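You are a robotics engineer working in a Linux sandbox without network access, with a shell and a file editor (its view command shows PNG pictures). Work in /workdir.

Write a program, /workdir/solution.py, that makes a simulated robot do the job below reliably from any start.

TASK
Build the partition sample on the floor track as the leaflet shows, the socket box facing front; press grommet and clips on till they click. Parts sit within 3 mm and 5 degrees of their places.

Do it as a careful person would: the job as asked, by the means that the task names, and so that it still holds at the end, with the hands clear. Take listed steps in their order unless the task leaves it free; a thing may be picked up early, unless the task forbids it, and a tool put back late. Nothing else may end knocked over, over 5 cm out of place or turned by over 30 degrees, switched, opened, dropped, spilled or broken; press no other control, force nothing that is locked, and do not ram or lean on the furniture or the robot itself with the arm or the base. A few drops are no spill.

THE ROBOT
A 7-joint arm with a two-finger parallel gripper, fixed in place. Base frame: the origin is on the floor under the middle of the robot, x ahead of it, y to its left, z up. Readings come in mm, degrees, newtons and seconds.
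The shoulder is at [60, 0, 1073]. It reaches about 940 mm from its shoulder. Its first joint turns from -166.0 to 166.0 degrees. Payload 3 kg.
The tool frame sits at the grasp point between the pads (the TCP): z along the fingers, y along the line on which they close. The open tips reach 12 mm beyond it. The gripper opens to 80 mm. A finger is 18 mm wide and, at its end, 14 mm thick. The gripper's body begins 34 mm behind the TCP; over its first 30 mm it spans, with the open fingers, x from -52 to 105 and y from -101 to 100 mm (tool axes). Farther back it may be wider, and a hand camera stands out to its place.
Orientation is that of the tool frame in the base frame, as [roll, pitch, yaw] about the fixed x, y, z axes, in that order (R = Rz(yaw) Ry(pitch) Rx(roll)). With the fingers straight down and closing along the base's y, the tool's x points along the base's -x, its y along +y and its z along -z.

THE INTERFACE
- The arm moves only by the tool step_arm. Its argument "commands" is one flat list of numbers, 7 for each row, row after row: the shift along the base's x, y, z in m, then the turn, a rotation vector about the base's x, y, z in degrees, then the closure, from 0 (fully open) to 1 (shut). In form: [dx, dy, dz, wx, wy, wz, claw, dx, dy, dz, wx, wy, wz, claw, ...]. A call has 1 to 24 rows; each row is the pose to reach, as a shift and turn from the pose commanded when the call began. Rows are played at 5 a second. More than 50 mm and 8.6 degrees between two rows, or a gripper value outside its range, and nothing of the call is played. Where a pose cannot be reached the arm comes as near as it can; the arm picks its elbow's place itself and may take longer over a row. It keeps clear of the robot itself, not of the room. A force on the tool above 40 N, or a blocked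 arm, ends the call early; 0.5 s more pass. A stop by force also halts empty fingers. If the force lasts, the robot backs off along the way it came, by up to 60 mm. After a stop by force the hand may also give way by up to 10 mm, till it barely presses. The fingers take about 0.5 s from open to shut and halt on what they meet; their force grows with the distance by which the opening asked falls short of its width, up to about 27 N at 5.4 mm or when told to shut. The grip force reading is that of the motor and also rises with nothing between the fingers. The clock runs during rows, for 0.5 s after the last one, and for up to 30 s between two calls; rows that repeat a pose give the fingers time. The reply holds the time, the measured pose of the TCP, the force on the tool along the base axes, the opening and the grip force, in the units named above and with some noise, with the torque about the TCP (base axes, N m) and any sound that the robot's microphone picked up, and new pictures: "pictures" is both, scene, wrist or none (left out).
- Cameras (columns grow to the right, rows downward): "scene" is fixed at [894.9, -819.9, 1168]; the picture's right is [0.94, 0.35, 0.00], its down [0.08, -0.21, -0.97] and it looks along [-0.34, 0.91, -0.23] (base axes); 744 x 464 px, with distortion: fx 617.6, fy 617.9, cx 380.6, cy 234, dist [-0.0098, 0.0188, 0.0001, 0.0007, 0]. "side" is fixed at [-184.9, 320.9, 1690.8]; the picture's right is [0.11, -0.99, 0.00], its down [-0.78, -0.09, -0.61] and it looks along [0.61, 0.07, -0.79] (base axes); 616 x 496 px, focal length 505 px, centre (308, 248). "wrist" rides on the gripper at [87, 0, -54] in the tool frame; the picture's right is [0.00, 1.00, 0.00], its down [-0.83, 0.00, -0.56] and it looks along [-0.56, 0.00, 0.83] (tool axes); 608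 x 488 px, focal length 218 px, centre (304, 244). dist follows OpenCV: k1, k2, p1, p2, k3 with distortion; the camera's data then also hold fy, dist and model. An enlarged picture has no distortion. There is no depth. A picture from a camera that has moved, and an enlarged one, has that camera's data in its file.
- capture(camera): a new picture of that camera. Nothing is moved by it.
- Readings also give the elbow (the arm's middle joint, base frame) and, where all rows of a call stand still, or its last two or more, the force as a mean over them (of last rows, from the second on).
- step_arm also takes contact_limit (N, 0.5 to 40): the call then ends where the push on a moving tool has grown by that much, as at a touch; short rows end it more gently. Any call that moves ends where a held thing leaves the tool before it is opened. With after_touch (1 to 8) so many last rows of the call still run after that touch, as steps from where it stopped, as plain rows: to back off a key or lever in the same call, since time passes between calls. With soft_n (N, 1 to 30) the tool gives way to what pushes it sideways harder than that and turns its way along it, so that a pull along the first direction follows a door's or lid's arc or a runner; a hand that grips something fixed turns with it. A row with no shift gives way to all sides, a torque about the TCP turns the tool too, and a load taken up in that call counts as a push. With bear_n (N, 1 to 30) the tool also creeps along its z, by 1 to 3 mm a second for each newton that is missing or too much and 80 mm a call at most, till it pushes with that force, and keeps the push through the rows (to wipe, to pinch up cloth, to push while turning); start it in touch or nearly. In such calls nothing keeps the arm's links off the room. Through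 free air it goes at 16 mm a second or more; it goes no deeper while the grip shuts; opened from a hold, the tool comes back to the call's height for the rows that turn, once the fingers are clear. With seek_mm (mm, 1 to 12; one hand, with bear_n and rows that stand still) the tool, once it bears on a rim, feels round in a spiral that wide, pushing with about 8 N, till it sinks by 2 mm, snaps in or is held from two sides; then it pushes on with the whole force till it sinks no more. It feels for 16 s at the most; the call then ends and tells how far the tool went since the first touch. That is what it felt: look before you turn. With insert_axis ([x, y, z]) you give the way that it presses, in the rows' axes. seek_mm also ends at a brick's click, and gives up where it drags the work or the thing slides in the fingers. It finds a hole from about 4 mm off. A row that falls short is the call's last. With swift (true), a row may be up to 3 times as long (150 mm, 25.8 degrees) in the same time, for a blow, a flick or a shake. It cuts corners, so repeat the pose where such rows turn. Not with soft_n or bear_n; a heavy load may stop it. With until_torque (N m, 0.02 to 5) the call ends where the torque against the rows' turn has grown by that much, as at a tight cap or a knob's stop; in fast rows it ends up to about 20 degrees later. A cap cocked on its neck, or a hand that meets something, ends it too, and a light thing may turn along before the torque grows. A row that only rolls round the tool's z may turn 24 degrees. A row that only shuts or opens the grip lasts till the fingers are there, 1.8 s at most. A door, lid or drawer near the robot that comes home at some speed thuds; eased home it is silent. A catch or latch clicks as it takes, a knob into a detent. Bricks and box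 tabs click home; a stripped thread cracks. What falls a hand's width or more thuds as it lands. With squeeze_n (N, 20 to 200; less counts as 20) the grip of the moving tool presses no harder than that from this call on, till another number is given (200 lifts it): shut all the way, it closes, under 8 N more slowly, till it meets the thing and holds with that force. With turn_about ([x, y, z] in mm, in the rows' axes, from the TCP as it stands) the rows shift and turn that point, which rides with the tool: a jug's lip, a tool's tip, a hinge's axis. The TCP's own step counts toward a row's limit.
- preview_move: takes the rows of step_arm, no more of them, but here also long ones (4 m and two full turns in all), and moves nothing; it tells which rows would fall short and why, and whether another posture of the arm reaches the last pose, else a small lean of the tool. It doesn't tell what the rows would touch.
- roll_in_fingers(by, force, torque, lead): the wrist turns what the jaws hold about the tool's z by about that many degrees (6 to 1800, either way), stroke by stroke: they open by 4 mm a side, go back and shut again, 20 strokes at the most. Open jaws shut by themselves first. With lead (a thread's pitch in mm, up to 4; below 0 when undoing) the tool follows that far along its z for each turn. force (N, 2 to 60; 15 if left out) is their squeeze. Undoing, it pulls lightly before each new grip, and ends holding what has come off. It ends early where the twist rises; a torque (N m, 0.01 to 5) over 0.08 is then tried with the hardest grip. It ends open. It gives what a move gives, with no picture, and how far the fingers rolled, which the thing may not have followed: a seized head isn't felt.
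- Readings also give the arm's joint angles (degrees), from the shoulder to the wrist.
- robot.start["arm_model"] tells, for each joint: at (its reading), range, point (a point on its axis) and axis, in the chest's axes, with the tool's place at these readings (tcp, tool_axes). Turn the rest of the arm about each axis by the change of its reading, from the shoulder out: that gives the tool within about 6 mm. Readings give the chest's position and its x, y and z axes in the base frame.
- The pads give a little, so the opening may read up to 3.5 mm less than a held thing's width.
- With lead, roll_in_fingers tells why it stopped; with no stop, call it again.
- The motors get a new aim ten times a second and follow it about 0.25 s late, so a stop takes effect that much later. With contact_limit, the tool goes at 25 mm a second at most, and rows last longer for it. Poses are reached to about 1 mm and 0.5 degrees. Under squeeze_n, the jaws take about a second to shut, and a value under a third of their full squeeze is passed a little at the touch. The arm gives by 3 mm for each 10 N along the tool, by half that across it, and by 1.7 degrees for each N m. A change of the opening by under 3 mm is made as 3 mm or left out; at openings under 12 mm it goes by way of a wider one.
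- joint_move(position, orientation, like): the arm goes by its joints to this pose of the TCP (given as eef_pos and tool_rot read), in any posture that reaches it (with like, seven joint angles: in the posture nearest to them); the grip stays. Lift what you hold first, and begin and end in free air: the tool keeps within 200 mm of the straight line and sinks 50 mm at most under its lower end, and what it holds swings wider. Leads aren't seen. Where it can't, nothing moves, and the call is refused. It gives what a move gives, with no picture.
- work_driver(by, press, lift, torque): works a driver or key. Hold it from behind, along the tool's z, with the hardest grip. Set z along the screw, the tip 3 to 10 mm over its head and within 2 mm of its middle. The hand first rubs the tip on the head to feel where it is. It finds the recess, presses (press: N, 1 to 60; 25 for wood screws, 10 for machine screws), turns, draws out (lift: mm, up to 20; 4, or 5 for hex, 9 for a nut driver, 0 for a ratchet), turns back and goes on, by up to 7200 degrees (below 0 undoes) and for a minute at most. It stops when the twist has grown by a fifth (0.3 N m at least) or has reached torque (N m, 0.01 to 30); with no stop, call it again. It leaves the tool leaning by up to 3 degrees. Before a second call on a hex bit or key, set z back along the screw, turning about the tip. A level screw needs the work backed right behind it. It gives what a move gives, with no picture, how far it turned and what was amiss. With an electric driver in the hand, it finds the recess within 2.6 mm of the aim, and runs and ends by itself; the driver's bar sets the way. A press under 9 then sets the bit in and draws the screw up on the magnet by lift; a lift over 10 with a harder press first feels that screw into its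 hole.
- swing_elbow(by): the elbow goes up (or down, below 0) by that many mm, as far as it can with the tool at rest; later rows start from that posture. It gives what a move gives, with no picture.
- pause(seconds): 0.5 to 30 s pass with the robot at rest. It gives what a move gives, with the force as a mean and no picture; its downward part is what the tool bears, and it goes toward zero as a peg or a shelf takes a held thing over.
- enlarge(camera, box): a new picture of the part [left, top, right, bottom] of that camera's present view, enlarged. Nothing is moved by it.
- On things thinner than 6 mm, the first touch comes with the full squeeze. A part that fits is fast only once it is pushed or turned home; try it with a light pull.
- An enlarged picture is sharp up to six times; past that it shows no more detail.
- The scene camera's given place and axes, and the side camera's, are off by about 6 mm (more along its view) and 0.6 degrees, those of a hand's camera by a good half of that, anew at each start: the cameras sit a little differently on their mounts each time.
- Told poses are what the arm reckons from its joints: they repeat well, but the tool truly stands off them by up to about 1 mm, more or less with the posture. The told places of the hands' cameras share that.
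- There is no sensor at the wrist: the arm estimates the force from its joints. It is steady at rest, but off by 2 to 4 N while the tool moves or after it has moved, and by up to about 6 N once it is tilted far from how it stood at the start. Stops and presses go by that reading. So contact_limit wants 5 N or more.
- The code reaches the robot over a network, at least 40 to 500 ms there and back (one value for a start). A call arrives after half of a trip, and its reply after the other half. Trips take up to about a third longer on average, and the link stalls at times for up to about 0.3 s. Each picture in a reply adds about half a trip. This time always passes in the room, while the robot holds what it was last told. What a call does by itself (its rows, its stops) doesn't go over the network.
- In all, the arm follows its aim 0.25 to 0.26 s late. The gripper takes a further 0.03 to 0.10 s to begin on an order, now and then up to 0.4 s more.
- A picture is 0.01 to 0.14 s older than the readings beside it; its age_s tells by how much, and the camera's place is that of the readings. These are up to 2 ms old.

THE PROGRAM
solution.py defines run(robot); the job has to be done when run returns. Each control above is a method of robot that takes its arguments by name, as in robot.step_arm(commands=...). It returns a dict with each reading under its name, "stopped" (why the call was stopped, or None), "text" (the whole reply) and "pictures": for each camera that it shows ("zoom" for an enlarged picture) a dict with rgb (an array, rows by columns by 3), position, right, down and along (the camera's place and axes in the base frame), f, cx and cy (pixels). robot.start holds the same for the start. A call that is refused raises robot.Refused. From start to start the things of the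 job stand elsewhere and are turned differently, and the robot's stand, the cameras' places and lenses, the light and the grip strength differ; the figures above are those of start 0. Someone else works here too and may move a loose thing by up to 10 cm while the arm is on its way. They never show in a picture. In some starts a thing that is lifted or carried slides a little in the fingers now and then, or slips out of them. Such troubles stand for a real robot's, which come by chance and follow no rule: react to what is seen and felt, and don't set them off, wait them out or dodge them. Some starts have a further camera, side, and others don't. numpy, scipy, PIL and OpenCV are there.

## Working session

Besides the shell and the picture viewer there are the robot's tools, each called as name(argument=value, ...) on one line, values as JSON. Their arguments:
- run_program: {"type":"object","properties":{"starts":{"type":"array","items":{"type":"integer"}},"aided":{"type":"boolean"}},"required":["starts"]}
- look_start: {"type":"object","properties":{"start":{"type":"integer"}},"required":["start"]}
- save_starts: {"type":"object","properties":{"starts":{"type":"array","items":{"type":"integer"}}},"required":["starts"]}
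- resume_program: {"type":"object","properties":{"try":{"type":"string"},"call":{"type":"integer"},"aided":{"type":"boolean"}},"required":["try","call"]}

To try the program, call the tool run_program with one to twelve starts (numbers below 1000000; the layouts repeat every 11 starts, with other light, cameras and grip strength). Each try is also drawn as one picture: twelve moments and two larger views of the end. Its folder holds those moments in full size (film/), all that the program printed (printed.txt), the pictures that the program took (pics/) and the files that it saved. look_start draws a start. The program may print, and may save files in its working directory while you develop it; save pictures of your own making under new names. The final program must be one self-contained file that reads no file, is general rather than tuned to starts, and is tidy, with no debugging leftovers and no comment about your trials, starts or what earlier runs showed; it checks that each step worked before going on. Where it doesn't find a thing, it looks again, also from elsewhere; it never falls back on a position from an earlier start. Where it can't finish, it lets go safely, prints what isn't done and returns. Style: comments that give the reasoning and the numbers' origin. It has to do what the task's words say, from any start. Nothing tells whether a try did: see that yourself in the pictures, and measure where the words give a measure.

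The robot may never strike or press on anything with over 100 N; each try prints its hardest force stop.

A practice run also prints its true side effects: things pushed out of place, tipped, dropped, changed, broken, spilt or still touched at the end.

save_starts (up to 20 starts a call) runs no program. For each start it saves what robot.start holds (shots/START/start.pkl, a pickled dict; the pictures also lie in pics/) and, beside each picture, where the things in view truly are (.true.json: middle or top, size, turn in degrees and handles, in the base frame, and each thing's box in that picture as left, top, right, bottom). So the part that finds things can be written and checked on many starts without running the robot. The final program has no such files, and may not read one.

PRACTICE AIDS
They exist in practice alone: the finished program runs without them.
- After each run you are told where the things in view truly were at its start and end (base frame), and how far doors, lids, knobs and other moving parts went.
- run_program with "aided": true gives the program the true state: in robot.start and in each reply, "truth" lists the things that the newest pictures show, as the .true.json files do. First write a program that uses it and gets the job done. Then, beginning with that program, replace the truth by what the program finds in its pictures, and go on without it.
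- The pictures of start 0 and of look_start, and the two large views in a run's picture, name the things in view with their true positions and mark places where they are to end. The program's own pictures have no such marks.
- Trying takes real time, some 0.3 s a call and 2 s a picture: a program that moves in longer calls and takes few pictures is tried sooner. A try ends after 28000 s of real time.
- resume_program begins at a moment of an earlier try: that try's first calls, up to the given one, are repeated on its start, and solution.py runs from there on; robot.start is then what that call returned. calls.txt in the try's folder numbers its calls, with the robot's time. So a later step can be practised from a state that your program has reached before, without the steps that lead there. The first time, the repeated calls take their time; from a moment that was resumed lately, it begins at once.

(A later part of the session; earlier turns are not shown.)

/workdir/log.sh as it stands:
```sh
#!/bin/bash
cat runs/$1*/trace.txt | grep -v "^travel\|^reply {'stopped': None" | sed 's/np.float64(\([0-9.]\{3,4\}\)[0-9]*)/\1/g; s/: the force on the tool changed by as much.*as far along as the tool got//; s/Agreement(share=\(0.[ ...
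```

```bash
cd /workdir && cat src/i_handle.py
```

```text
# ---------------------------------------------------------------------------
# Taking a part, setting it down, putting it in and pressing it home.
# ---------------------------------------------------------------------------

# A part can slide between the pads, along the tool's x and z, and swing about the line between them.
SLIDES = block(np.arange(-9, 9.1, 1.5), np.arange(-6, 15.1, 1.5), np.arange(-21, 21.1, 1.5))
SLIDE_MOVES = np.array([shift(x, 0, z) @ turn('y', angle) for x, z, angle in SLIDES])
# Where to aim (mm) at each try to get a part in. The closest fits leave 0.6 mm a side.
DITHER = (0, 0), (0, 0), (0.9, 0), (-0.9, 0), (0, 0.9), (0, -0.9), (1.8, 0), (-1.8, 0)
# The task allows 3 mm and 5 degrees; the rest is left for errors of measuring.
NEAR_ENOUGH = 2.2, 3.5


class Handler(Planner):

    def __init__(self, robot):
        super().__init__(robot)
        self.hold = None         # the plan by which the held part was taken
        self.grip_width = 0.0
        self.origins = []        # where it can go back to
        self.aim = None          # the tool pose that the work at hand leads to
        self.clicked = set()     # the names of the places whose parts have clicked home

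    def in_room(self, part):
        return Thing(part.shape, self.arm.pose @ part.pose) if part.held else part

    def in_sample(self, part):
        return (np.abs(apply(inv(self.home), part.middle)[:2]) < BASE.shape.high[:2]).all()

    def goals(self, place):
        return self.home @ shift(z=place.loose) @ place.pose @ np.array(place.kind.twins)

    def still_photo(self, *things, margin=8.0):
        self.arm.rest()
        return self.arm.photo(outline(*map(self.in_room, things), margin=margin))

    def feel_height(self, views):
        """The pictures leave a doubt of 2 mm about how far the fingertips lie ahead of the camera.
        A light touch on a block of the floor track (20 mm high) settles it."""
        arm = self.arm
        tools = np.array([self.home @ shift(x, 0, 20 + 12) @ pointing_down(yaw) for x in both(55.5) for yaw in range(0, 360, 30)])
        number = self.best_tool(shift(z=5) @ tools, np.zeros(len(tools)), 0, 0, 25, self.things(), 4)[1]
        if number is None:
            return
        self.travel(shift(z=30) @ tools[number])
        touched = arm.feel(shift(z=6) @ tools[number]) and not arm.feel(shift(z=-8) @ tools[number], 1)
        error = arm.pose[2, 3] - tools[number, 2, 3]
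        trace('felt', touched, error, self.home[2, 3] + error, arm.force)  # DEV
        arm.line(shift(z=30) @ tools[number], 10)
        if touched and abs(error) < 4:
            calibrate(self.base, views, self.things(), arm.mount, self.home[2, 3] + error)
            self.home, self.bench = self.base.pose, self.floor()[2, 3]
            for thing in self.things([self.base]):
                thing.pose = shift(z=error) @ thing.pose

    def confirm(self, part, view):
        """Measures a part anew where it stood; one that isn't there any more is lost."""
        others = self.things()
        was = part.pose  # DEV
        fit([(part, level_axes(part), (2, 2, 0.5, 0.7, 0.7, 2))], [view], others)
        trace('confirm', part.kind.name, six(inv(was) @ part.pose), agreement(part, [view], others), '%.2f' % worth(part, [view], others), view.number)  # DEV
        seen = agreement(part, [view], others, 0.7)
        if seen.count > 25 and seen.share < DOUBTFUL:
            self.lose(part)
            raise Trouble('the %s is not where it was' % part.kind.name)

    def take(self, part, plan):
        """Looks from above, looks again from close by, and only then closes in and grips."""
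        arm, name = self.arm, part.kind.name

        def tool(back=0.0):
            return part.pose @ plan.grasp @ shift(z=-back)

        back, self.aim = plan.depth + STAND_OFF, tool()
        over = self.raised(shift(z=40) @ tool(back), self.tallest + 20)
        if not over:
            raise Trouble('the %s is out of reach' % name)
        arm.grip(plan.width + SPARE)
        self.travel(over[0])
        view = self.still_photo(part, margin=90)
        if not self.review([view]):
            raise Trouble('something near the %s has been moved' % name)
        self.confirm(part, view)
        if not arm.feel(tool(back), 5):
            raise Trouble('the hand met something on its way to the %s' % name)
        self.confirm(part, self.still_photo(part))
        if not (arm.feel(tool(back), 5) and arm.feel(tool(), 3)):
            arm.line(tool(back), 10)
            raise Trouble('the fingers met something at the %s' % name)
        arm.settle(tool())
        # The squeeze is at its full 27 N when the opening asked is 5.4 mm short.
        arm.grip(plan.width - 6 if plan.width > 20 else 0)
        trace('grip', name, plan.width, arm.width, arm.squeeze, arm.force, 'off', six(inv(tool()) @ arm.pose))  # DEV
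        if not max(1, plan.width - 4.5) < arm.width < plan.width + 2:
            arm.grip(plan.width + SPARE)
            arm.line(tool(back), 10)
            raise Trouble('the fingers did not close on the %s as they should' % name)
        self.origins = [] if self.in_sample(part) else [part.pose @ twin for twin in part.kind.twins]
        self.forget(part)
        self.held, self.hold, self.grip_width = part, plan, arm.width
        part.pose, part.held = inv(plan.grasp), True
        if not arm.line(shift(z=35) @ arm.pose, 6):
            raise Trouble('the %s did not come away' % name)
        self.check_hold(self.still_photo(part))

    def holding(self):
        """Empty fingers close on to the opening asked."""
        return self.arm.width > self.grip_width - 1.5

    def check_hold(self, view):
        """Measures how the part sits between the fingers, in which it may have slid."""
        part = self.held
        if not self.holding():
            raise Trouble('the %s slipped out of the fingers' % part.kind.name)
        was = part.pose  # DEV
        near, far = Thing(part.shape, part.pose, True), Thing(part.shape, part.pose, True)
        fit([(part, inv(part.pose), (1.5, 0.5, 1.5, 0.7, 2, 1))], [view], slacks=(1.0, 0.5, 0.25))
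        search(far, inv(far.pose), SLIDE_MOVES, [view])
        best = agreement(part, [view]).share + 0.04      # a slide has to explain the picture clearly better
        trace('hold', part.kind.name, six(part.pose @ inv(was)), '%.2f %d' % agreement(part, [view])[:2], view.number, self.arm.width)  # DEV
        for slid in (near, far):
            fit([(slid, inv(slid.pose), (3, 1, 3, 2, 3, 2))], [view])
            share = agreement(slid, [view]).share
            if share > best:
                best, part.pose = share, slid.pose
                trace('  SLID', six(part.pose @ inv(was)), '%.2f' % share)  # DEV

    def let_go(self, lies):
        """Opens the fingers, draws them back and rises; the part is expected at lies."""
        arm, part = self.arm, self.held
        self.held, part.held, part.pose = None, False, lies
        arm.grip(max(self.hold.width + LET_GO, 14))      # under 12 mm the fingers overshoot
        arm.line(arm.pose @ shift(z=-self.hold.depth - STAND_OFF), 5)
        arm.line(shift(z=30) @ arm.pose, 15)

    def set_down(self, goal, lies):
        """Puts the held part on the bench at goal, from which it settles to lies."""
        arm, part = self.arm, self.held

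        def tool(height):
            """If making up for a slide would take the hand into the bench, the part is set down askew."""
            for share in np.linspace(0, 1, 6):
                pose = goal @ between(inv(part.pose), self.hold.grasp, share)
                pose = shift(z=lowest([Thing(part.shape, goal)]) - lowest([Thing(part.shape, pose @ part.pose)])) @ pose
                if lowest(hand_at(pose, self.hold.width + LET_GO)) > self.bench + 1:
                    break
            return shift(z=height) @ pose

        self.aim = tool(0)
        self.travel(tool(35))
        self.check_hold(self.still_photo(part))
        if not (arm.feel(tool(35)) and arm.feel(tool(6))):
            raise Trouble('the %s met something as it was set down' % part.kind.name)
        arm.feel(tool(-0.3), 1.5)
        trace('set down', six(inv(goal) @ arm.pose @ part.pose), arm.stopped, arm.force)  # DEV
        self.still_photo(part)  # DEV
        self.let_go(lies)
        view = self.still_photo(part, margin=30)
        seat(part, [view], self.things(), 8)
        trace('lies', six(inv(lies) @ part.pose))  # DEV
        self.confirm(part, view)

    def best_goal(self, goals, entry, costs=0.0):
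        """The number of the goal that suits the held part best as it really sits in the fingers, if any does.
        The hand's shape is rounded outward, so a millimetre of overlap is allowed."""
        part, hold = self.held, self.hold
        grasp = Grasps(*(np.array([field]) for field in (inv(part.pose), hold.width, hold.depth, part.shape.middle, 1, 0)))
        costs = costs + np.concatenate([self.awkwardness(part.kind, grasp, goal) for goal in goals])
        return self.best_tool(goals @ inv(part.pose), costs, hold.width + LET_GO, hold.depth, entry + 30, self.things(), -1)[1]

    def park(self):
        """Puts the held part back where it was taken from, or else on a free spot. A board needs its rack."""
        kind, goals = self.held.kind, list(self.origins)
        for spot in self.spots(self.held, self.things()) if kind not in (GREEN, PINK) else ():
            goals += [self.on_bench(kind, turn('z', yaw) @ rest, *spot) for rest in kind.lies for yaw in range(0, 360, 30)]
        number = self.best_goal(np.array(goals), 10, np.arange(len(goals)) >= len(self.origins)) if goals else None
        if number is None:
            raise Trouble('there is nowhere to put the %s down' % kind.name)
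        self.hold = self.hold._replace(grasp=inv(self.held.pose))
        self.set_down(goals[number], goals[number])

    def refit(self, views, names):
        """The arm's reckoning is off by up to 1 mm, differently in each posture. So the sample,
        and these parts of it, are measured anew from the posture in which the work is done."""
        own = {name: inv(self.base.pose) @ part.pose for name, part in self.built.items()}
        self.base.pose = self.home
        others = self.things() + ([self.held] if self.held else [])
        fit([(self.base, np.eye(4), (0.6, 0.6, 0.4, 0.04, 0.04, 0.1))], views, others, (1.0, 0.5, 0.25))
        trace('base', six(inv(self.home) @ self.base.pose), agreement(self.base, views, others), [v.number for v in views])  # DEV
        for name, part in self.built.items():
            part.pose = self.base.pose @ own[name]
        for name in names:
            fit([(self.built[name], np.eye(4), (1, 1, 0.7, 0.7, 0.7, 1))], views, others, (1.5, 1.0, 0.5, 0.25))
            trace('  ', name, six(inv(self.base.pose @ PLACE[name].pose) @ self.built[name].pose), agreement(self.built[name], views, others))  # DEV

    def guidance(self, place):
        """How far the parts that guide this one stand off their places where it meets them (x, y)."""
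        mouth = place.pose[:3, 3] + (0, 0, place.entry)
        offsets = []
        for name in place.guides:
            guide, home = self.built[name], PLACE[name].pose
            point = np.clip(apply(inv(home), mouth), guide.shape.low, guide.shape.high)
            offsets.append(apply(inv(self.base.pose) @ guide.pose, point) - apply(home, point))
        return np.mean(offsets, axis=0)[:2] * place.along if offsets else np.zeros(2)

    def put(self, place):
        """Lowers the held part into its place by sight, ready to stop at a touch, and lets go."""
        arm, part = self.arm, self.held
        number = self.best_goal(self.goals(place), place.entry)
        if number is None:
            raise Trouble('the %s has slid too far in the fingers' % part.kind.name)
        # Name the part's axes anew, so that the chosen twin is the place's own pose.
        twin = part.kind.twins[number]
        part.pose, self.aim = part.pose @ inv(twin), self.goals(place)[number] @ inv(part.pose)
        target = Thing(part.shape, self.home @ place.pose)

        def tool(height, aside=(0, 0)):
            return self.base.pose @ shift(*aside, height) @ place.pose @ inv(part.pose)

        # The part hides much of its place, so look from beside it first, on the robot's side.
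        side = np.sign(apply(inv(self.home), self.chain.shoulder)[1]) * (120 if part.shape.radius > 100 else 60)
        beside = []
        if self.chain.solve([tool(place.entry + 30, (0, side))])[1][0]:
            self.travel(tool(place.entry + 30, (0, side)))
            beside = [self.still_photo(self.base, target, *(self.built[name] for name in place.guides))]
            self.refit(beside, place.guides)
        self.travel(tool(place.entry + 30))
        clicks = arm.clicks
        for dither in DITHER:
            arm.line(tool(place.entry + 12), 8)
            view = self.still_photo(part, target, margin=20)
            self.check_hold(view)
            self.refit(beside + [view], place.guides)
            if self.lower(place, tool, self.guidance(place) + dither):
                break
        else:
            raise Trouble('the %s does not go in' % place.name)
        self.let_go(arm.pose @ part.pose if place.clicks else self.base.pose @ place.pose)
        self.built[place.name] = part
        if arm.clicks > clicks:
            self.clicked.add(place.name)
        self.measure(place.name)

    def lower(self, place, tool, aim):
        """One try to get the held part in, slowest at the mouth; True if it is deep enough to be let go."""
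        arm, part = self.arm, self.held
        # A board comes down 3 mm clear of the frame, and meets its rail (20 mm high) last.
        outward = np.array([0, np.sign(place.pose[1, 3])])
        mouth = 25 if outward.any() else place.entry
        heights = np.r_[np.arange(place.entry + 5, mouth + 3, -4.5), np.arange(mouth + 3, mouth - 4, -1.5),
                        np.arange(mouth - 4, 0, -4.5)]
        heights = np.r_[heights[heights > place.loose + 4], place.loose + np.array([4, 2.5, 1, -0.3, -1.2])]
        poses = [tool(height, aim + outward * np.interp(height, (34, 50), (0.3, 3))) for height in heights]
        arm.settle(tool(place.entry + 6, aim + 3 * outward))
        arm.follow(poses, contact_limit=8)
        height = (inv(self.base.pose) @ arm.pose @ part.pose)[2, 3] - place.pose[2, 3]
        trace('down', place.name, 'aim', aim, 'height %.1f' % height, arm.stopped, arm.force, arm.torque, arm.width, arm.clicks)  # DEV
        if not self.holding():
            raise Trouble('the %s slipped out of the fingers' % place.name)
        if place.clicks: self.still_photo(part, margin=20)  # DEV
        return height < place.loose + 2.5

    def press(self, name, step, most):
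        """Presses on a part's top with both fingertips, side by side across the sample. Each step (mm)
        adds about 2.5 N for each mm; it ends at a click, at most newtons, or at the robot's own stop."""
        arm, part = self.arm, self.built[name]
        top = apply(part.pose, (0, 0, part.shape.high[2]))
        opening = max(0, np.ptp(part.shape.corners[:, 1]) - 20)
        tools = np.array([shift(*top) @ shift(z=12) @ pointing_down(heading(self.home[:3, 0]) + yaw) for yaw in (0, 180)])
        number = self.best_tool(shift(z=3) @ tools, np.zeros(2), opening, 0, 25, self.things([part]))[1]
        if number is None:
            raise Trouble('there is no room to press the %s' % name)
        arm.grip(opening)
        self.travel(shift(z=25) @ tools[number])
        arm.settle(shift(z=3) @ tools[number])
        clicks, idle = arm.clicks, arm.rest()[2]
        for _ in range(int(40 / step)):
            moved = arm.follow([shift(z=-step) @ arm.pose])
            trace('press', name, 'over home %.2f' % (arm.pose[2, 3] - 12 - apply(self.base.pose @ PLACE[name].pose, (0, 0, part.shape.high[2]))[2]), arm.force, arm.stopped, arm.clicks)  # DEV
            if not moved or arm.clicks > clicks or arm.force[2] - idle > most:
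                break
        if arm.clicks > clicks:
            self.clicked.add(name)
        part.pose = self.base.pose @ PLACE[name].pose
        arm.line(shift(z=55) @ tools[number], 10)
        self.measure(name)

    def measure(self, name):
        """Sees how a part sits from where the hand has risen, and in case of doubt from two more sides."""
        part = self.built[name]
        start, views = part.pose, [self.still_photo(part, margin=40)]
        self.refit(views, [name])
        seen = agreement(part, views, self.things(), 0.7)
        if self.sits(name) and seen.share > SURE:
            return
        views += self.look(part.middle, outline(part, margin=40), [(60, -15, 280), (-60, -15, 280)])
        self.refit(views, [])
        part.pose = start
        if not locate(part, views, self.things()):
            self.lose(part)
            raise Trouble('the %s did not stay in its place' % name)
        trace('MEASURED', name, *self.offset(name), agreement(part, views, self.things()), [v.number for v in views])  # DEV

    def offset(self, name):
        """How far a part of the sample is from its place: its middle's shift, and its turn."""
        part, home = self.built[name], self.base.pose @ PLACE[name].pose
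        return apply(inv(home), part.middle) - part.shape.middle, apart(home, part.pose)[1]

    def sits(self, name):
        way, angle = self.offset(name)
        return np.linalg.norm(way) < NEAR_ENOUGH[0] and angle < NEAR_ENOUGH[1]
```

```bash
cd /workdir && ./log.sh 013_start35 190 | grep -v "^hunt\|^base\|^inspect" | sed -n 1,260p
```

```text
front [0.29, 0.04]
calibrated [ 551.19 -340.01 757.1 ] -135.00023783460486 [ 0.43 3.1 -4.85 0.37 0.19 0.22] A(0.84 7082/7082)
found green board [ 786.88 -115.81 814.21] -135.04199485732502 [-0. 0. 1.]
found pink board [ 832.2 -161.04 814.37] -135.02964268953974 [-0. 0. 1.]
found head track [ 467.21 -193.17 756.3 ] 28.56754594689614 [-0. 0. 1.]
found wool [ 435.46 -560.78 791.48] 156.43702178065536 [0. 0. 1.]
found box [ 483.3 -656.77 781.9 ] 89.6045218843181 [-0. 0. 1.]
found conduit [ 314.07 -527.4 792.31] 24.9804939264024 [-0. 0. 1.]
found stud [ 696.25 -361.11 804.28] -142.4559047360285 [-0. -0. 1.]
found stud [658.81 -46.55 804.15] -176.3940554079642 [0. 0. 1.]
found stud [ 937.69 -216.93 802.25] -101.67245299489124 [ 0. -0. 1.]
found clip [ 214.4 -467.98 750.59] 177.2648789415356 [-1. 0. 0.]
found clip [ 254.07 -624.24 750.38] -173.51719079083767 [-1. -0. 0.]
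found grommet [ 387.94 -620.72 747.6 ] 110.94983295967228 [0. 0. 1.]
reply {'stopped': "stopped in row 9"}
felt True 1.5215994509068196 758.6172999473775 [-0.2 -0.4 1.1]
===== left stud
plan left stud cost 1.4 48 22.0 [ 0. 0. 119.99]
confirm stud [-0.16 0.01 -0.43 -0. 0.05 -0.31] A(0.82 425/425) 0.83 14
confirm stud [ 0.12 0.02 -0.07 -0.01 0.2 0.06] A(0.87 425/425) 0.91 15
grip stud 48 48.1 33.7 [-0.3 0.3 -0.5] off [ 0.08 -0.26 0.27 -0.18 -0.07 0.35]
hold stud [ 0.04 -0.42 -0.72 -0.4 0.14 -0.81] 0.86 424 16 48.1
hold stud [ 0.23 0.51 -0.22 0.08 0.35 0.61] 0.85 425 18 48.0
down left stud aim [0. 0.] height 0.6 None [0.6 0.6 3. ] [0.11 0.21 0.13] 48.0 0
 left stud [-0.28 -0.53 0.32 -0.07 0.16 0.12] A(0.83 401/425)
offset left stud [-0.09 -0.45 0.32] 0.2155963451649394
===== middle stud
plan middle stud cost 1.8 48 22.0 [ 0. 0. 119.99]
confirm stud [-0.32 -0.23 -0.37 -0.01 0.09 -0.12] A(0.88 425/425) 0.90 20
confirm stud [ 0.44 0.12 0.14 -0.01 0. 0.04] A(0.85 425/425) 0.90 21
grip stud 48 48.0 34.5 [-0.5 -0.3 -0.5] off [-0.79 -0.52 -0.44 0.03 0.1 0.26]
hold stud [ 0.7 -0.09 -0.32 -0.06 -0.08 0.03] 0.84 425 22 48.0
hold stud [-0.2 0.26 -0.03 -0.08 0.11 -0.04] 0.85 425 24 48.0
down middle stud aim [0. 0.] height 0.9 None [-0.2 0.5 3.8] [ 0.17 -0.04 0.07] 48.0 0
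 middle stud [-0.21 -0.05 0.2 0.03 0.24 0.42] A(0.80 401/425)
offset middle stud [ 0.06 -0.08 0.2 ] 0.4815629212132766
===== right stud
plan right stud cost 9.1 35 16.0 [ 0. -23.27 125.78]
confirm stud [ 0.3 -0.85 0.11 -0.11 -0.33 -1.59] A(0.83 157/157) 0.86 26
confirm stud [ 0.05 0.3 0.04 -0.11 0.05 0.18] A(0.88 188/188) 0.93 27
grip stud 35 34.8 34.0 [ 0.7 -1.2 -0.5] off [-0.53 0.78 0.53 0.14 0.13 -0.04]
hold stud [ 0.57 -0.05 -0.56 0.21 -0.02 0.24] 0.83 224 28 34.8
hold stud [-0.43 -0.83 -0.06 -0.5 0.46 -0.3 ] 0.75 224 30 34.8
down right stud aim [0. 0.] height -1.6 None [1. 1.1 1.5] [ 0.17 -0.1 -0.08] 34.8 0
 right stud [-0.55 0.07 -1.17 -0.07 0.08 -0.15] A(0.90 124/167)
offset right stud [-0.46 0.15 -1.17] 0.1844062558774295
===== wool
plan wool cost 1.3 46 22.0 [ 0. 0. 93.49]
confirm wool [-1.88 -0.6 0.03 -0.1 1.23 0.01] A(0.79 135/135) 0.83 32
confirm wool [ 0.54 0.27 -0.03 0.05 -1.21 0.08] A(0.86 135/135) 0.89 33
grip wool 46 46.0 33.8 [ 0.9 -0.2 0.6] off [-0.08 0.09 0.03 -0.1 0.1 -0.07]
hold wool [-0.08 -0.72 -0.18 0.09 0.65 0.01] 0.90 122 34 46.0
 left stud [ 0.11 -0.47 0.01 0.02 -0.21 0.69] A(0.68 190/434)
 middle stud [-0.18 -0.48 0.1 -0.23 -0.07 0.39] A(0.69 334/356)
hold wool [-0.51 0.69 -0.3 0.07 0.65 0.23] 0.82 120 36 46.0
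 left stud [ 0.32 -0.48 -0.28 -0.06 -0.37 0.89] A(0.68 182/852)
 middle stud [-0.12 -0.49 0.12 -0.19 -0.07 0.38] A(0.71 466/488)
down wool aim [-0.4 0. ] height 1.1 None [-1.1 1.6 5. ] [0. 0.27 0. ] 46.0 0
 wool [-0.11 -0.19 0.43 0.15 -0.06 0.08] A(0.81 51/135)
offset wool [-0.17 -0.33 0.43] 0.1810468360458375
===== socket box
plan socket box cost 3.7 47.0 12.0 [ 0.55 -0. 73.38]
confirm box [ 0.27 -0.77 -0.21 -0.23 0.12 0.06] A(0.92 209/209) 0.93 38
confirm box [-0.29 0.08 -0.03 0.22 -0.2 0.14] A(0.91 204/204) 0.93 39
grip box 47.0 46.1 34.0 [0.2 0.6 0.1] off [ 0.14 -0.2 -0.07 0.18 0.12 0. ]
hold box [ 0.19 -0.1 -0.03 -0.26 -0.1 0. ] 0.91 177 40 46.1
 middle stud [ 0.11 -0. -0.09 0.04 -0.24 0.56] A(0.70 194/434)
 right stud [-0.7 0.57 -0.4 0.45 0.27 -0.22] A(0.76 323/373)
hold box [ 0.62 0.16 0.25 -0.02 0.21 0.04] 0.89 177 42 46.1
 middle stud [ 0.35 0.1 -0.37 0.04 -0.43 0.5 ] A(0.70 179/852)
 right stud [-0.63 0.46 0.3 0.15 0.06 -0.09] A(0.76 666/729)
down socket box aim [-0.07 0. ] height 0.0 None [0.2 0.8 3.2] [ 0.09 0.12 -0.05] 46.2 0
 socket box [ 0.82 0.09 0.27 -0.19 -0.06 -0.87] A(0.84 135/209)
offset socket box [0.77 0.23 0.27] 0.8932752603131565
===== head track
plan head track cost 1.8 53 22.0 [ 0.36 0. 17.64]
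confirm head track [0.07 0.12 0.36 0.01 0.18 0.04] A(0.96 258/258) 0.97 44
confirm head track [-0.5 -0.19 -0.05 0.11 -0.17 0. ] A(0.92 193/193) 0.95 45
grip head track 53 53.2 34.1 [1.3 0.1 0.1] off [ 0.21 0.09 -0.21 0.17 0.12 0.13]
hold head track [-0. -0.37 0.05 0.03 -0.35 -0.03] 0.99 86 46 53.2
 left stud [-0.63 -0.06 -0.27 0.19 -0.13 0.57] A(0.65 205/333)
 middle stud [-0.67 -0.16 0.01 -0.25 0.1 0.24] A(0.79 217/313)
 right stud [-0.07 -0.14 -0.04 -0.01 0.19 -0.76] A(0.73 72/238)
hold head track [ 0.03 0.1 -0.32 -0.01 0.02 0.03] 0.97 84 48 53.2
 left stud [-0.33 -0.07 -0.06 0.23 -0.23 0.31] A(0.66 189/504)
 middle stud [-1.08 -0.65 0.22 -0.4 0.25 0.27] A(0.80 213/602)
 right stud [ 0.03 -0.3 -0.13 -0.1 0.14 -1. ] A(0.74 71/578)
reply {'stopped': "stopped in row 12"}
down head track aim [0. 0.04] height 7.9 stopped in row 12 [-0.5 0.5 1.9] [ 0.21 -0.35 0.01] 53.2 0
hold head track [-0.02 0.3 0.28 -0.04 2.53 0.08] 0.96 86 49 53.2
 left stud [-0.9 0.18 -0.04 0.26 0.05 0.43] A(0.63 195/493)
 middle stud [-1.31 -0.96 0.35 -0.49 0.33 0.29] A(0.81 204/598)
 right stud [-0.04 -0.28 -0.11 -0.06 0.12 -0.97] A(0.76 69/578)
reply {'stopped': "stopped in row 12"}
down head track aim [0. 0.11] height 7.5 stopped in row 12 [-1.6 0. 0.6] [ 0.28 -0.17 0.03] 53.2 0
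hold head track [ 0.01 -0.21 -0.05 0.03 2.34 -0.02] 0.95 86 50 53.2
 left stud [-1.97 0.68 -0.24 0.27 0.5 0.93] A(0.65 191/476)
 middle stud [-1.46 -1.14 0.45 -0.54 0.4 0.31] A(0.81 198/594)
 right stud [-0.06 -0.25 -0.13 -0.03 0.11 -0.97] A(0.74 67/594)
reply {'stopped': "stopped in row 13"}
down head track aim [0.9 0.3] height 7.2 stopped in row 13 [-0.3 0.2 0.5] [-0.06 0.09 0.19] 53.2 0
hold head track [ 0. -0.04 -0.27 0.01 2.56 -0.02] 0.96 88 51 53.2
 left stud [-2.07 0.98 -0.2 0.43 0.54 1.08] A(0.65 173/455)
 middle stud [-1.6 -1.24 0.5 -0.56 0.46 0.32] A(0.80 190/590)
 right stud [-0.11 -0.27 -0.12 -0.01 0.09 -0.97] A(0.74 65/611)
down head track aim [-0.9 0.3] height 0.9 None [-0.7 1.1 5. ] [0.11 0.12 0.04] 53.2 0
 head track [-0.08 0.65 0.92 -0.11 -0.12 -0.06] A(0.97 230/230)
offset head track [-0.11 0.69 0.92] 0.17255638104046098
===== grommet
plan grommet cost 5.8 35 7.0 [-1.54 0.89 21.58]
confirm grommet [-0.4 -0.13 -0.13 -0.16 -0.07 -0. ] A(0.80 256/256) 0.80 53
confirm grommet [ 0.1 0.1 0.05 0.13 0.12 -0. ] A(0.86 256/256) 0.87 54
grip grommet 35 33.7 27.0 [0.9 0. 0.6] off [-0.55 0.51 -0.27 0.35 -0.18 -0.15]
hold grommet [ 0.91 -0.57 0.09 -0.12 0.26 -0.11] 0.87 198 55 33.7
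 head track [ 0.92 0.42 0.33 0.45 -0.08 -0.23] A(0.84 231/296)
hold grommet [ 0.49 -0.18 -0.19 -0.12 -0.05 -0.07] 0.88 199 57 33.7
 head track [ 1.01 0.5 0.34 0.71 -0.06 -0.19] A(0.84 406/509)
down grommet aim [ 0.98 -0.01] height 2.0 None [1. 0.7 2.1] [-0.04 0. -0.02] 33.7 0
 grommet [ 0.81 0.46 1.46 0.18 -0.11 0.1 ] A(0.84 259/259)
reply {'out of reach, approached as far as the arm can': 'row 1'}
press grommet over home 2.63 [0.5 0.3 0.6] None 0
press grommet over home 1.43 [0.3 0.1 1.8] None 0
press grommet over home 1.33 [-0.3 0.4 4.3] None 0
press grommet over home 1.23 [0.3 0.9 7.7] None 0
reply {'heard': 'snap'}
press grommet over home 0.23 [-2.2 2.1 10.7] None 1
 grommet [ 0.73 0.48 0.51 0. 0.08 -0. ] A(0.89 261/261)
offset grommet [0.74 0.47 0.51] 0.0766863688639094
===== conduit
plan conduit cost 1.6 20 22.0 [ 0. 0. 80.]
confirm conduit [ 0.89 0.45 -0.22 0.35 -0.36 -0. ] A(0.90 168/213) 0.92 61
confirm conduit [ 0.05 0.43 0.15 0.35 -0.02 0.02] A(0.91 168/213) 0.94 62
grip conduit 20 19.9 34.4 [ 1.2 -0.6 0.6] off [-0.2 -0.38 -0.54 -0.25 0.21 0.3 ]
hold conduit [ 0.25 0.07 0.1 0.06 -1.39 0. ] 0.89 173 63 19.9
 grommet [ 0.69 0.47 0.63 -0.3 0.02 -0. ] A(0.96 230/230)
hold conduit [ 0.11 0.44 0.05 -0.35 0.4 -0.01] 0.85 175 65 19.9
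 grommet [ 0.67 0.47 0.93 -0.23 -0.01 -0. ] A(0.91 441/491)
down conduit aim [0.66 0.54] height 0.6 None [-0.5 1.3 5.3] [-0.14 0.05 0.1 ] 19.8 1
 conduit [ 0.72 1.29 -0.09 0.59 -0.06 -0. ] A(0.83 124/213)
offset conduit [ 0.68 0.82 -0.09] 0.5902409442392113
===== green board
plan green board cost 2.9 12.5 9.5 [ 0. -0. 136.5]
confirm green board [-0.23 -0.15 0.57 0.02 -0.17 0.07] A(0.97 124/124) 0.53 67
confirm green board [-0.09 0.08 0.42 -0.01 0.08 -0.02] A(0.98 110/110) 0.55 68
grip green board 12.5 12.3 34.1 [ 0.3 -0.5 -0.9] off [ 0.44 0.37 0.12 -0.02 0.12 -0.19]
hold green board [ 0. 0.14 -0.55 -0.01 -0.28 0.14] 0.99 58 69 12.3
hold green board [ 0. -0.08 0.36 0.01 -0. -0.06] 0.81 58 71 12.3
 SLID [ 0. 0.03 -0.79 -0.01 2.02 0.16] 0.85
down green board aim [0. 0.] height 14.2 None [1. 0.3 0.9] [ 0.21 -0.09 0.08] 12.3 1
 green board [ 0.02 -0.12 1.88 0.13 0.46 0.24] A(0.71 124/124)
offset green board [ 0.55 -0.27 1.87] 0.5364791111394661
===== pink board
plan pink board cost 3.1 12.5 9.5 [ 0. -0. 136.5]
confirm pink board [-0.24 -0.24 0.58 0.05 -0.17 0.03] A(0.97 126/126) 0.46 73
confirm pink board [-0.14 0.06 0.22 -0.01 0.11 0.01] A(0.98 112/112) 0.47 74
grip pink board 12.5 12.3 34.2 [ 0.8 -0.3 -0.7] off [ 0.25 -0.04 0.19 -0.06 0.26 0.31]
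hold pink board [ 0. -0.03 -0.29 0. -0.27 -0.18] 0.98 60 75 12.3
hold pink board [-0.01 -0.26 -0.08 0.02 0.17 0.08] 0.95 60 77 12.3
down pink board aim [0. 0.] height 13.3 None [-0.4 0.3 -2.6] [-0.03 -0.08 0.1 ] 12.3 1
 pink board [-0.61 0.22 0.27 -0.26 0.1 -0.14] A(0.94 127/127)
offset pink board [-0.49 0.52 0.27] 0.3133920546415835
===== left clip
detour clip cost 16.0 4.2 9.5 [-17.38 42.5 10.57]
reply {'out of reach, approached as far as the arm can': 'row 1'}
confirm clip [ 0.61 -0.14 0.5 0.44 0.3 0.57] A(0.95 234/234) 0.96 79
confirm clip [-0. -0.38 -0.28 -0.25 0.02 -0.47] A(0.95 210/210) 0.78 80
grip clip 4.2 3.0 34.0 [ 1.6 -1.1 0.6] off [ 0.01 -0.07 -0.12 -0.25 0.1 -0.04]
hold clip [ 0.09 -0.56 -0.19 0.43 -0.07 0.01] 0.93 188 81 3.0
hold clip [-0.71 0.87 0.43 -0.28 -0.18 -0.43] 0.95 187 82 3.0
set down [-0.19 0.36 -0. 0.08 -0.05 0.19] None [ 0.4 -0.9 1.4]
lies [-0.29 -0.56 -0.46 0. -0. -0.63]
confirm clip [-0.02 0.06 -0.3 0.38 0.1 0.03] A(0.83 190/190) 0.89 84
plan left clip cost 2.6 22.0 12.0 [ 0. 0. 30.98]
confirm clip [ 1.17 0.28 -0.07 -0.34 -0.03 0.03] A(0.96 165/165) 0.96 85
confirm clip [-0.08 -0.04 0.43 -0.26 -0.09 -0.12] A(0.94 163/163) 0.96 86
grip clip 22.0 21.2 33.8 [0.4 0.4 0.7] off [-0.14 -0.42 0.19 0.38 -0.42 0.12]
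hold clip [ 0.05 -0.21 -0.15 -0.97 0.09 0.02] 0.93 128 87 21.2
 head track [ 1.15 0.57 0.42 0.1 0.08 -0.05] A(0.54 131/325)
hold clip [-0.86 -0.71 0.19 -0.15 0.02 -0.05] 0.95 130 89 21.2
 head track [ 0.98 0.36 0.52 -0.15 0.08 -0.03] A(0.54 211/485)
reply {'stopped': "stopped in row 9"}
down left clip aim [1.02 0.48] height 17.8 stopped in row 9 [0.9 0.7 2.1] [0.05 0.12 0. ] 21.2 1
hold clip [ 0.1 0.24 -0.39 -0.14 0.07 -0.01] 0.94 129 91 21.2
 head track [ 0.89 0.19 0.62 -0.14 0.13 0.03] A(0.53 209/483)
reply {'stopped': "stopped in row 9"}
down left clip aim [0.95 0.19] height 18.2 stopped in row 9 [-0.2 -0.1 0.9] [0.17 0.04 0.08] 21.2 1
hold clip [ 0.15 -0.16 0.01 -0.02 0.15 0.03] 0.95 129 93 21.2
 head track [ 0.92 0.11 0.75 -0.09 0.19 0.06] A(0.53 210/484)
reply {'stopped': "stopped in row 9"}
down left clip aim [1.91 0.04] height 17.7 stopped in row 9 [-1.1 -0.4 1.7] [0.22 0.06 0.08] 21.2 1
hold clip [ 0.09 0.24 -0.19 -0.05 0.24 0. ] 0.95 129 95 21.2
 head track [ 0.83 0.14 0.71 -0.15 0.18 0.01] A(0.53 209/484)
reply {'stopped': "stopped in row 9"}
down left clip aim [0.01 0.18] height 18.1 stopped in row 9 [ 0.4 -0.7 1.2] [0.09 0.13 0.09] 21.2 1
hold clip [-0.13 -0.28 0.4 -0.16 0.12 -0.06] 0.94 129 97 21.2
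 head track [ 0.91 0.2 0.69 -0.21 0.12 -0.05] A(0.53 211/484)
reply {'stopped': "stopped in row 9"}
down left clip aim [0.97 1.28] height 17.7 stopped in row 9 [0. 0.4 1. ] [0.07 0.05 0.12] 21.2 1
hold clip [-0. 0.02 -0.44 -0.11 0.27 0.06] 0.95 130 99 21.2
 head track [ 1.06 -0.23 0.91 0.06 0.36 0.32] A(0.54 208/484)
reply {'stopped': "stopped in row 9"}
down left clip aim [ 1.23 -1.72] height 18.1 stopped in row 9 [-0.2 0. 1.7] [0.14 0.11 0. ] 21.2 1
hold clip [-0.31 0.17 0.45 -0.15 0.17 0.02] 0.95 128 101 21.2
 head track [ 0.97 -0.31 1.13 -0.04 0.32 0.21] A(0.53 211/483)
reply {'stopped': "stopped in row 9"}
down left clip aim [ 2.92 -0.67] height 17.9 stopped in row 9 [ 1.4 -0.2 0.8] [0.11 0.18 0.09] 21.2 1
hold clip [ 0.39 -0.11 0.1 -0.06 0.08 -0. ] 0.94 128 103 21.2
 head track [ 1.13 -0.7 1.17 0.09 0.46 0.47] A(0.57 176/485)
reply {'stopped': "stopped in row 9"}
down left clip aim [-0.44 -1.56] height 17.8 stopped in row 9 [ 0.3 -0.3 1.8] [0.2 0.14 0.09] 21.2 1
TROUBLE the left clip does not go in None
hold clip [ 0.13 0.28 -0.2 -0.01 0.09 -0. ] 0.94 128 105 21.2
hold clip [ 0.38 0.07 0.24 0.04 -0.27 -0.1 ] 0.94 127 106 21.2
set down [ 0.22 1.06 0. 0.4 -0.1 -0.25] None [-0.2 -0.9 1. ]
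lies [ 0.34 0.44 -0.1 -0. 0. -0.33]
confirm clip [-0. -0.04 0.02 -0.13 -0. -0. ] A(0.94 163/163) 0.96 108
===== left clip
plan left clip cost 3.6 22.0 12.0 [ 0. 0. 30.98]
confirm clip [-0.16 -0.2 -0.21 -0.18 -0.06 0.1 ] A(0.95 165/165) 0.95 109
confirm clip [ 0.01 0.56 0.14 0.44 0.07 -0.05] A(0.94 163/163) 0.96 110
grip clip 22.0 21.2 34.0 [-0.2 0.1 0.1] off [-0.17 -0.91 -0.07 -0.11 -0.19 -0.07]
hold clip [ 0.15 -0.62 -0.47 -0.92 -0.03 0.08] 0.93 129 111 21.2
 head track [ 1.44 0.26 1.41 0.06 1.66 -0.11] A(0.89 210/237)
hold clip [-0.63 1.34 -0.02 -0.4 -0.08 -0.13] 0.95 130 113 21.2
 head track [ 1.23 -0.22 0.27 -1.1 1.79 -0.07] A(0.74 219/320)
reply {'stopped': "stopped in row 9"}
down left clip aim [2.12 0.45] height 17.9 stopped in row 9 [ 0.6 -0.4 0.9] [ 0.24 0.11 -0.1 ] 21.2 1
hold clip [ 0.12 -0.2 0.13 -0.01 -0.2 -0.03] 0.95 129 115 21.2
 head track [ 1.12 -0.83 -0.27 -2.37 1.87 -0.07] A(0.78 219/324)
reply {'stopped': "stopped in row 9"}
down left clip aim [2.05 0.47] height 18.0 stopped in row 9 [ 0.6 -0.2 0.8] [0.19 0.15 0.05] 21.2 1
hold clip [-0.17 -0.13 -0.37 -0.03 -0.44 -0.04] 0.94 130 117 21.2
 head track [ 1.32 -0.76 -0.27 -2.4 1.71 -0.07] A(0.79 218/321)
reply {'stopped': "stopped in row 9"}
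down left clip aim [3.07 0.56] height 17.6 stopped in row 9 [ 1. -0.3 0.7] [0.27 0.19 0.04] 21.2 1
hold clip [-0.07 0.22 0.2 -0.04 -0.12 0.08] 0.94 130 119 21.2
 head track [ 1.06 -0.65 -0.14 -2.02 1.81 -0.1 ] A(0.78 217/320)
reply {'stopped': "stopped in row 9"}
down left clip aim [1.06 0.54] height 17.9 stopped in row 9 [0.1 0. 1. ] [0.16 0.11 0.09] 21.2 1
hold clip [ 0.35 -0.04 -0.06 0.01 -0.11 0.01] 0.95 130 121 21.2
 head track [ 1.33 -0.82 0.2 -2.28 1.8 -0.08] A(0.79 218/319)
reply {'stopped': "stopped in row 9"}
down left clip aim [2.22 1.36] height 18.0 stopped in row 9 [-0.2 0.4 0.7] [0.13 0.06 0.02] 21.2 1
hold clip [ 0. 0.18 -0.02 0.02 -0.13 -0.04] 0.95 131 123 21.2
 head track [ 1.23 -0.8 -0.08 -2.2 1.85 -0.06] A(0.78 219/323)
reply {'stopped': "stopped in row 9"}
down left clip aim [ 2.15 -0.5 ] height 18.0 stopped in row 9 [-0.3 0. 1.6] [0.15 0.05 0.1 ] 21.2 1
hold clip [ 0.13 -0.26 0.45 0.05 -0.26 0. ] 0.95 129 125 21.2
 head track [ 1.19 -1.02 -0.02 -2.63 1.92 -0.07] A(0.79 221/325)
reply {'stopped': "stopped in row 9"}
down left clip aim [3.95 0.43] height 17.8 stopped in row 9 [1. 0.4 1.4] [0.1 0.27 0.01] 21.2 1
hold clip [-0.49 0.12 -0.29 -0.02 0.06 0.03] 0.95 130 127 21.2
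 head track [ 1.23 -0.62 -0.14 -2.15 1.8 -0.1 ] A(0.79 219/323)
reply {'stopped': "stopped in row 9"}
down left clip aim [0.33 0.62] height 17.9 stopped in row 9 [ 0.6 -0.4 1.5] [0.22 0.08 0.08] 21.2 1
TROUBLE the left clip does not go in None
hold clip [ 0.16 0.04 0.03 0.06 -0.1 -0.01] 0.95 130 129 21.2
hold clip [ 0.45 -1.07 -0.12 -0.05 0.32 -0.06] 0.93 130 130 21.2
set down [ 0.18 0.08 0.72 0.03 -0.04 0.1 ] None [0.4 0. 1.2]
lies [-1.15 0.42 -0.13 0. 0. 0.03]
```

View /workdir/runs/013_start35/film.png

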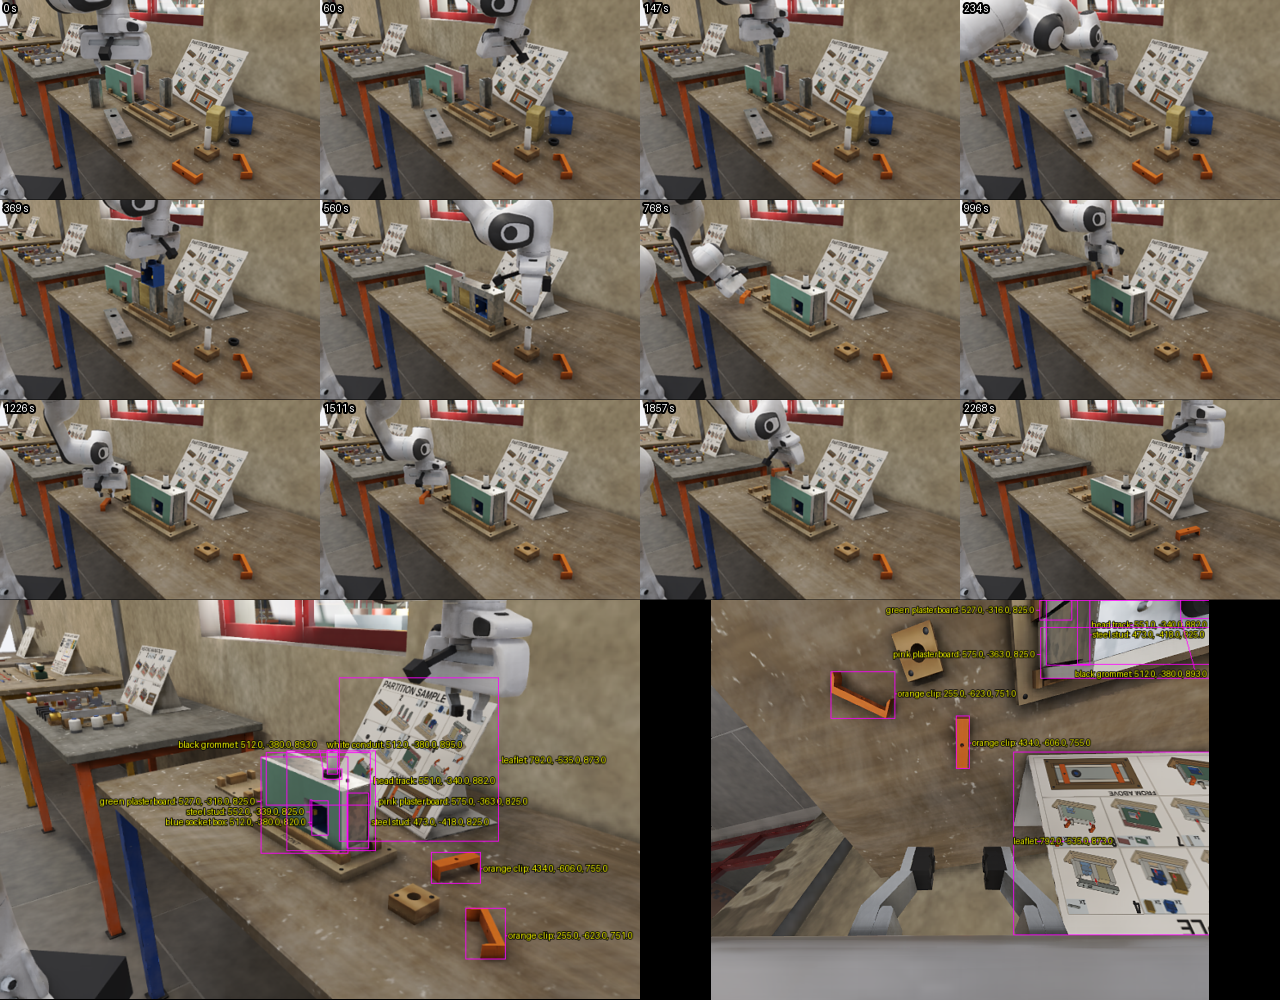

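```bash
cd /workdir && cat dev.py mont.py | head -120
```

```text
import glob,pickle,sys,time
for f in sorted(glob.glob('/workdir/src/*.py')): exec(compile(open(f).read(),f,'exec'))
from mont import mont
TRACE='/dev/stdout'
np.set_printoptions(precision=2,suppress=True,linewidth=170)
def overlay(view,things,others=(),slack=0.4,k=1,crop=False):
    im=cv2.resize(view.rgb,None,fx=k,fy=k,interpolation=cv2.INTER_CUBIC)
    for th in things:
        t=Trace(th,view,others,1.0)
        if not t.count: continue
        m,w,_=t.match(slack)
        for p,ww in zip(t.pixels,w):
            c=tuple(int(x) for x in ((p+.5)*k-.5)*16)
            cv2.circle(im,c,14,(0,255,0) if ww>.3 else (255,0,0),-1,cv2.LINE_AA,4)
    return im
def oldviews(S,mount):
    out=[]
    for s in S:
        T=np.eye(4);T[:3,:3]=s['R'];T[:3,3]=s['p']
        out.append(View(s['pic'],mount,T,80))
    return out
def section(views,pose,axis,rng,a,b,k=12,step=2.0):
    """votes for edges parallel to axis, over the cross-section a x b"""
    oth=[i for i in range(3) if i!=axis]
    A,Bv=np.meshgrid(np.arange(a[0],a[1],1/k),np.arange(b[1],b[0],-1/k))
    tot=np.zeros(A.shape);cnt=np.zeros(A.shape)
    for v in views:
        g=cv2.GaussianBlur(v.image,(0,0),.7)
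        acc=np.zeros(A.shape+(3,));n=np.zeros(A.shape)
        for t in np.arange(rng[0],rng[1],step):
            L=np.zeros(A.shape+(3,));L[...,axis]=t;L[...,oth[0]]=A;L[...,oth[1]]=Bv
            px,_=v.project(apply(pose,L)); L[...,axis]+=1
            tg=unit(v.project(apply(pose,L))[0]-px); nr=tg[...,::-1]*(-1,1)
            ok=v.inside(px)
            acc+=(read(g,px+.5*nr)-read(g,px-.5*nr))*ok[...,None]; n+=ok
        e=np.linalg.norm(acc,axis=2)/np.maximum(n,1)
        e=e/(e+.04)
        tot+=e*(n>2);cnt+=(n>2)
    im=tot/np.maximum(cnt,1); im=(np.clip(im/im.max(),0,1)**2*255).astype(np.uint8)
    im=cv2.cvtColor(im,cv2.COLOR_GRAY2RGB)
    st=5 if k>=8 else 10
    for x in range(int(np.ceil(a[0]/st))*st,int(a[1]),st):
        px=int((x-a[0])*k); im[::6,px]=(255,0,0); cv2.putText(im,str(x),(px-10,10),0,.35,(255,255,0))
    for y in range(int(np.floor(b[0]/st)+1)*st,int(b[1]),st):
        py=int((b[1]-y)*k); im[py,::6]=(255,0,0); cv2.putText(im,str(y),(0,py),0,.35,(255,255,0))
    return im
def edge_offsets(thing,views,others=(),slack=.6):
    """per-edge offsets (thing frame) and ring radius changes"""
    tr=[t for t in (Trace(thing,v,others,2.5*slack) for v in views) if t.count]
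    M=thing.shape.marks
    for ln in np.unique(M[:,6]):
        mk=M[M[:,6]==ln]; ring=np.ptp(mk[:,3])>.5; c=mk[:,:3].mean(0)
        J=[];r=[];w=[]
        for t in tr:
            m,ww,seen=t.match(slack); s=t.line==ln
            own=(t.slopes(seen)@(inv(t.view.camera)@thing.pose_in(t.view))[:3,:3])[s]
            J.append(np.c_[own,(own*unit(t.local[s]-c)).sum(1)*ring]);r.append(m[s]);w.append(ww[s])
        J=np.vstack(J);r=np.concatenate(r);w=np.concatenate(w)
        if not len(w): print(int(ln),'unseen',c); continue
        ww=w
        for _ in range(6):
            x=np.linalg.solve(J.T@(J*ww[:,None])+.05*np.eye(4),J.T@(ww*r)); e=r-J@x; ww=np.sqrt(w)/(1+(e/.15)**2)
        print(int(ln),'ring' if ring else 'line',c,('r=%.2f'%np.linalg.norm(mk[0,:3]-c)) if ring else 'xyz'[np.abs(mk[0,3:6]).argmax()],'->',c+x[:3],('r=%.2f'%(np.linalg.norm(mk[0,:3]-c)+x[3])) if ring else '','n',len(w),'w %.2f'%w.mean(),'mad %.2f'%np.median(np.abs(e[w>.1])) if (w>.1).any() else '')
def loadviews(d,mount=None):
    out=[]
    with open(glob.glob(f'/workdir/runs/{d}/views.pkl' if 'start' in d else f'/workdir/runs/{d}*/views.pkl')[0],'rb') as f:
        while True:
            try: pic,tool,width,six,truth=pickle.load(f)
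            except EOFError: break
            pic['rgb']=cv2.imdecode(pic['rgb'],1)
            m=mount
            if m is None and six is not None: m=Mount(); m.six=six
            v=View(pic,m,tool,width); v.truth=truth; v.number=len(out)+1; out.append(v)
    return out
import json
class FakeRobot:
    def __init__(s,n): s.start=pickle.load(open(f'/workdir/shots/{n}/start.pkl','rb'))
def shot_truth(n):
    tr={}
    for f in glob.glob(f'/workdir/shots/{n}/pics/*.true.json'):
        for t in json.load(open(f))['things']: tr[(t['name'],tuple(t['centre']))]=t
    return list(tr.values())
def survey_of(n):
    pose,s,tr=pickle.load(open('/workdir/cal10.pkl','rb'))[n]; mount=Mount(); mount.six=s
    return loadviews(f'010_start{n}',mount),Part(BASE,pose),truth_parts(tr),tr
def crop(view,points,size=300):
    px=view.project(points)[0]; c=(px.min(0)+px.max(0))/2; r=np.ptp(px,axis=0).max()/2
    k=size/2/r; M=np.array([[k,0,size/2-k*c[0]],[0,k,size/2-k*c[1]]])
    return cv2.warpAffine(view.rgb,M,(size,size),flags=cv2.INTER_CUBIC)
def ortho(view,pose,a,b,k=4):
    """picture of the plane z=0 of pose"""
    A,Bv=np.meshgrid(np.arange(a[0],a[1],1/k),np.arange(b[1],b[0],-1/k))
    px=view.project(apply(pose,np.dstack([A,Bv,0*A])))[0]
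    im=np.ascontiguousarray(read(view.rgb,px)); st=10 if k>=4 else 20 if k>=2 else 50
    for x in range(int(np.ceil(a[0]/st))*st,int(a[1]),st):
        p=int((x-a[0])*k); im[::8,p]=(255,0,0); cv2.putText(im,str(x),(p-10,10),0,.35,(255,255,0))
    for y in range(int(np.floor(b[0]/st)+1)*st,int(b[1]),st):
        p=int((b[1]-y)*k); im[p,::8]=(255,0,0); cv2.putText(im,str(y),(0,p),0,.35,(255,255,0))
    return im
import sys
from PIL import Image, ImageDraw
def mont(files, out, cols=3, scale=1.0, labels=None):
    ims=[Image.open(f).convert('RGB') if isinstance(f,str) else (f if isinstance(f,Image.Image) else Image.fromarray(f)) for f in files]
    ims=[i.resize((int(i.width*scale),int(i.height*scale)),Image.LANCZOS) for i in ims]
    w=max(i.width for i in ims);h=max(i.height for i in ims)
    rows=(len(ims)+cols-1)//cols
    M=Image.new('RGB',(w*cols,h*rows))
    d=ImageDraw.Draw(M)
    for k,i in enumerate(ims):
        M.paste(i,((k%cols)*w,(k//cols)*h))
        l=labels[k] if labels else (files[k][-30:] if isinstance(files[k],str) else str(k))
        d.text(((k%cols)*w+3,(k//cols)*h+3),str(l),fill=(255,255,0))
    M.save(out)
if __name__=='__main__':
    mont(sys.argv[4:],sys.argv[1],int(sys.argv[2]),float(sys.argv[3]))
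```

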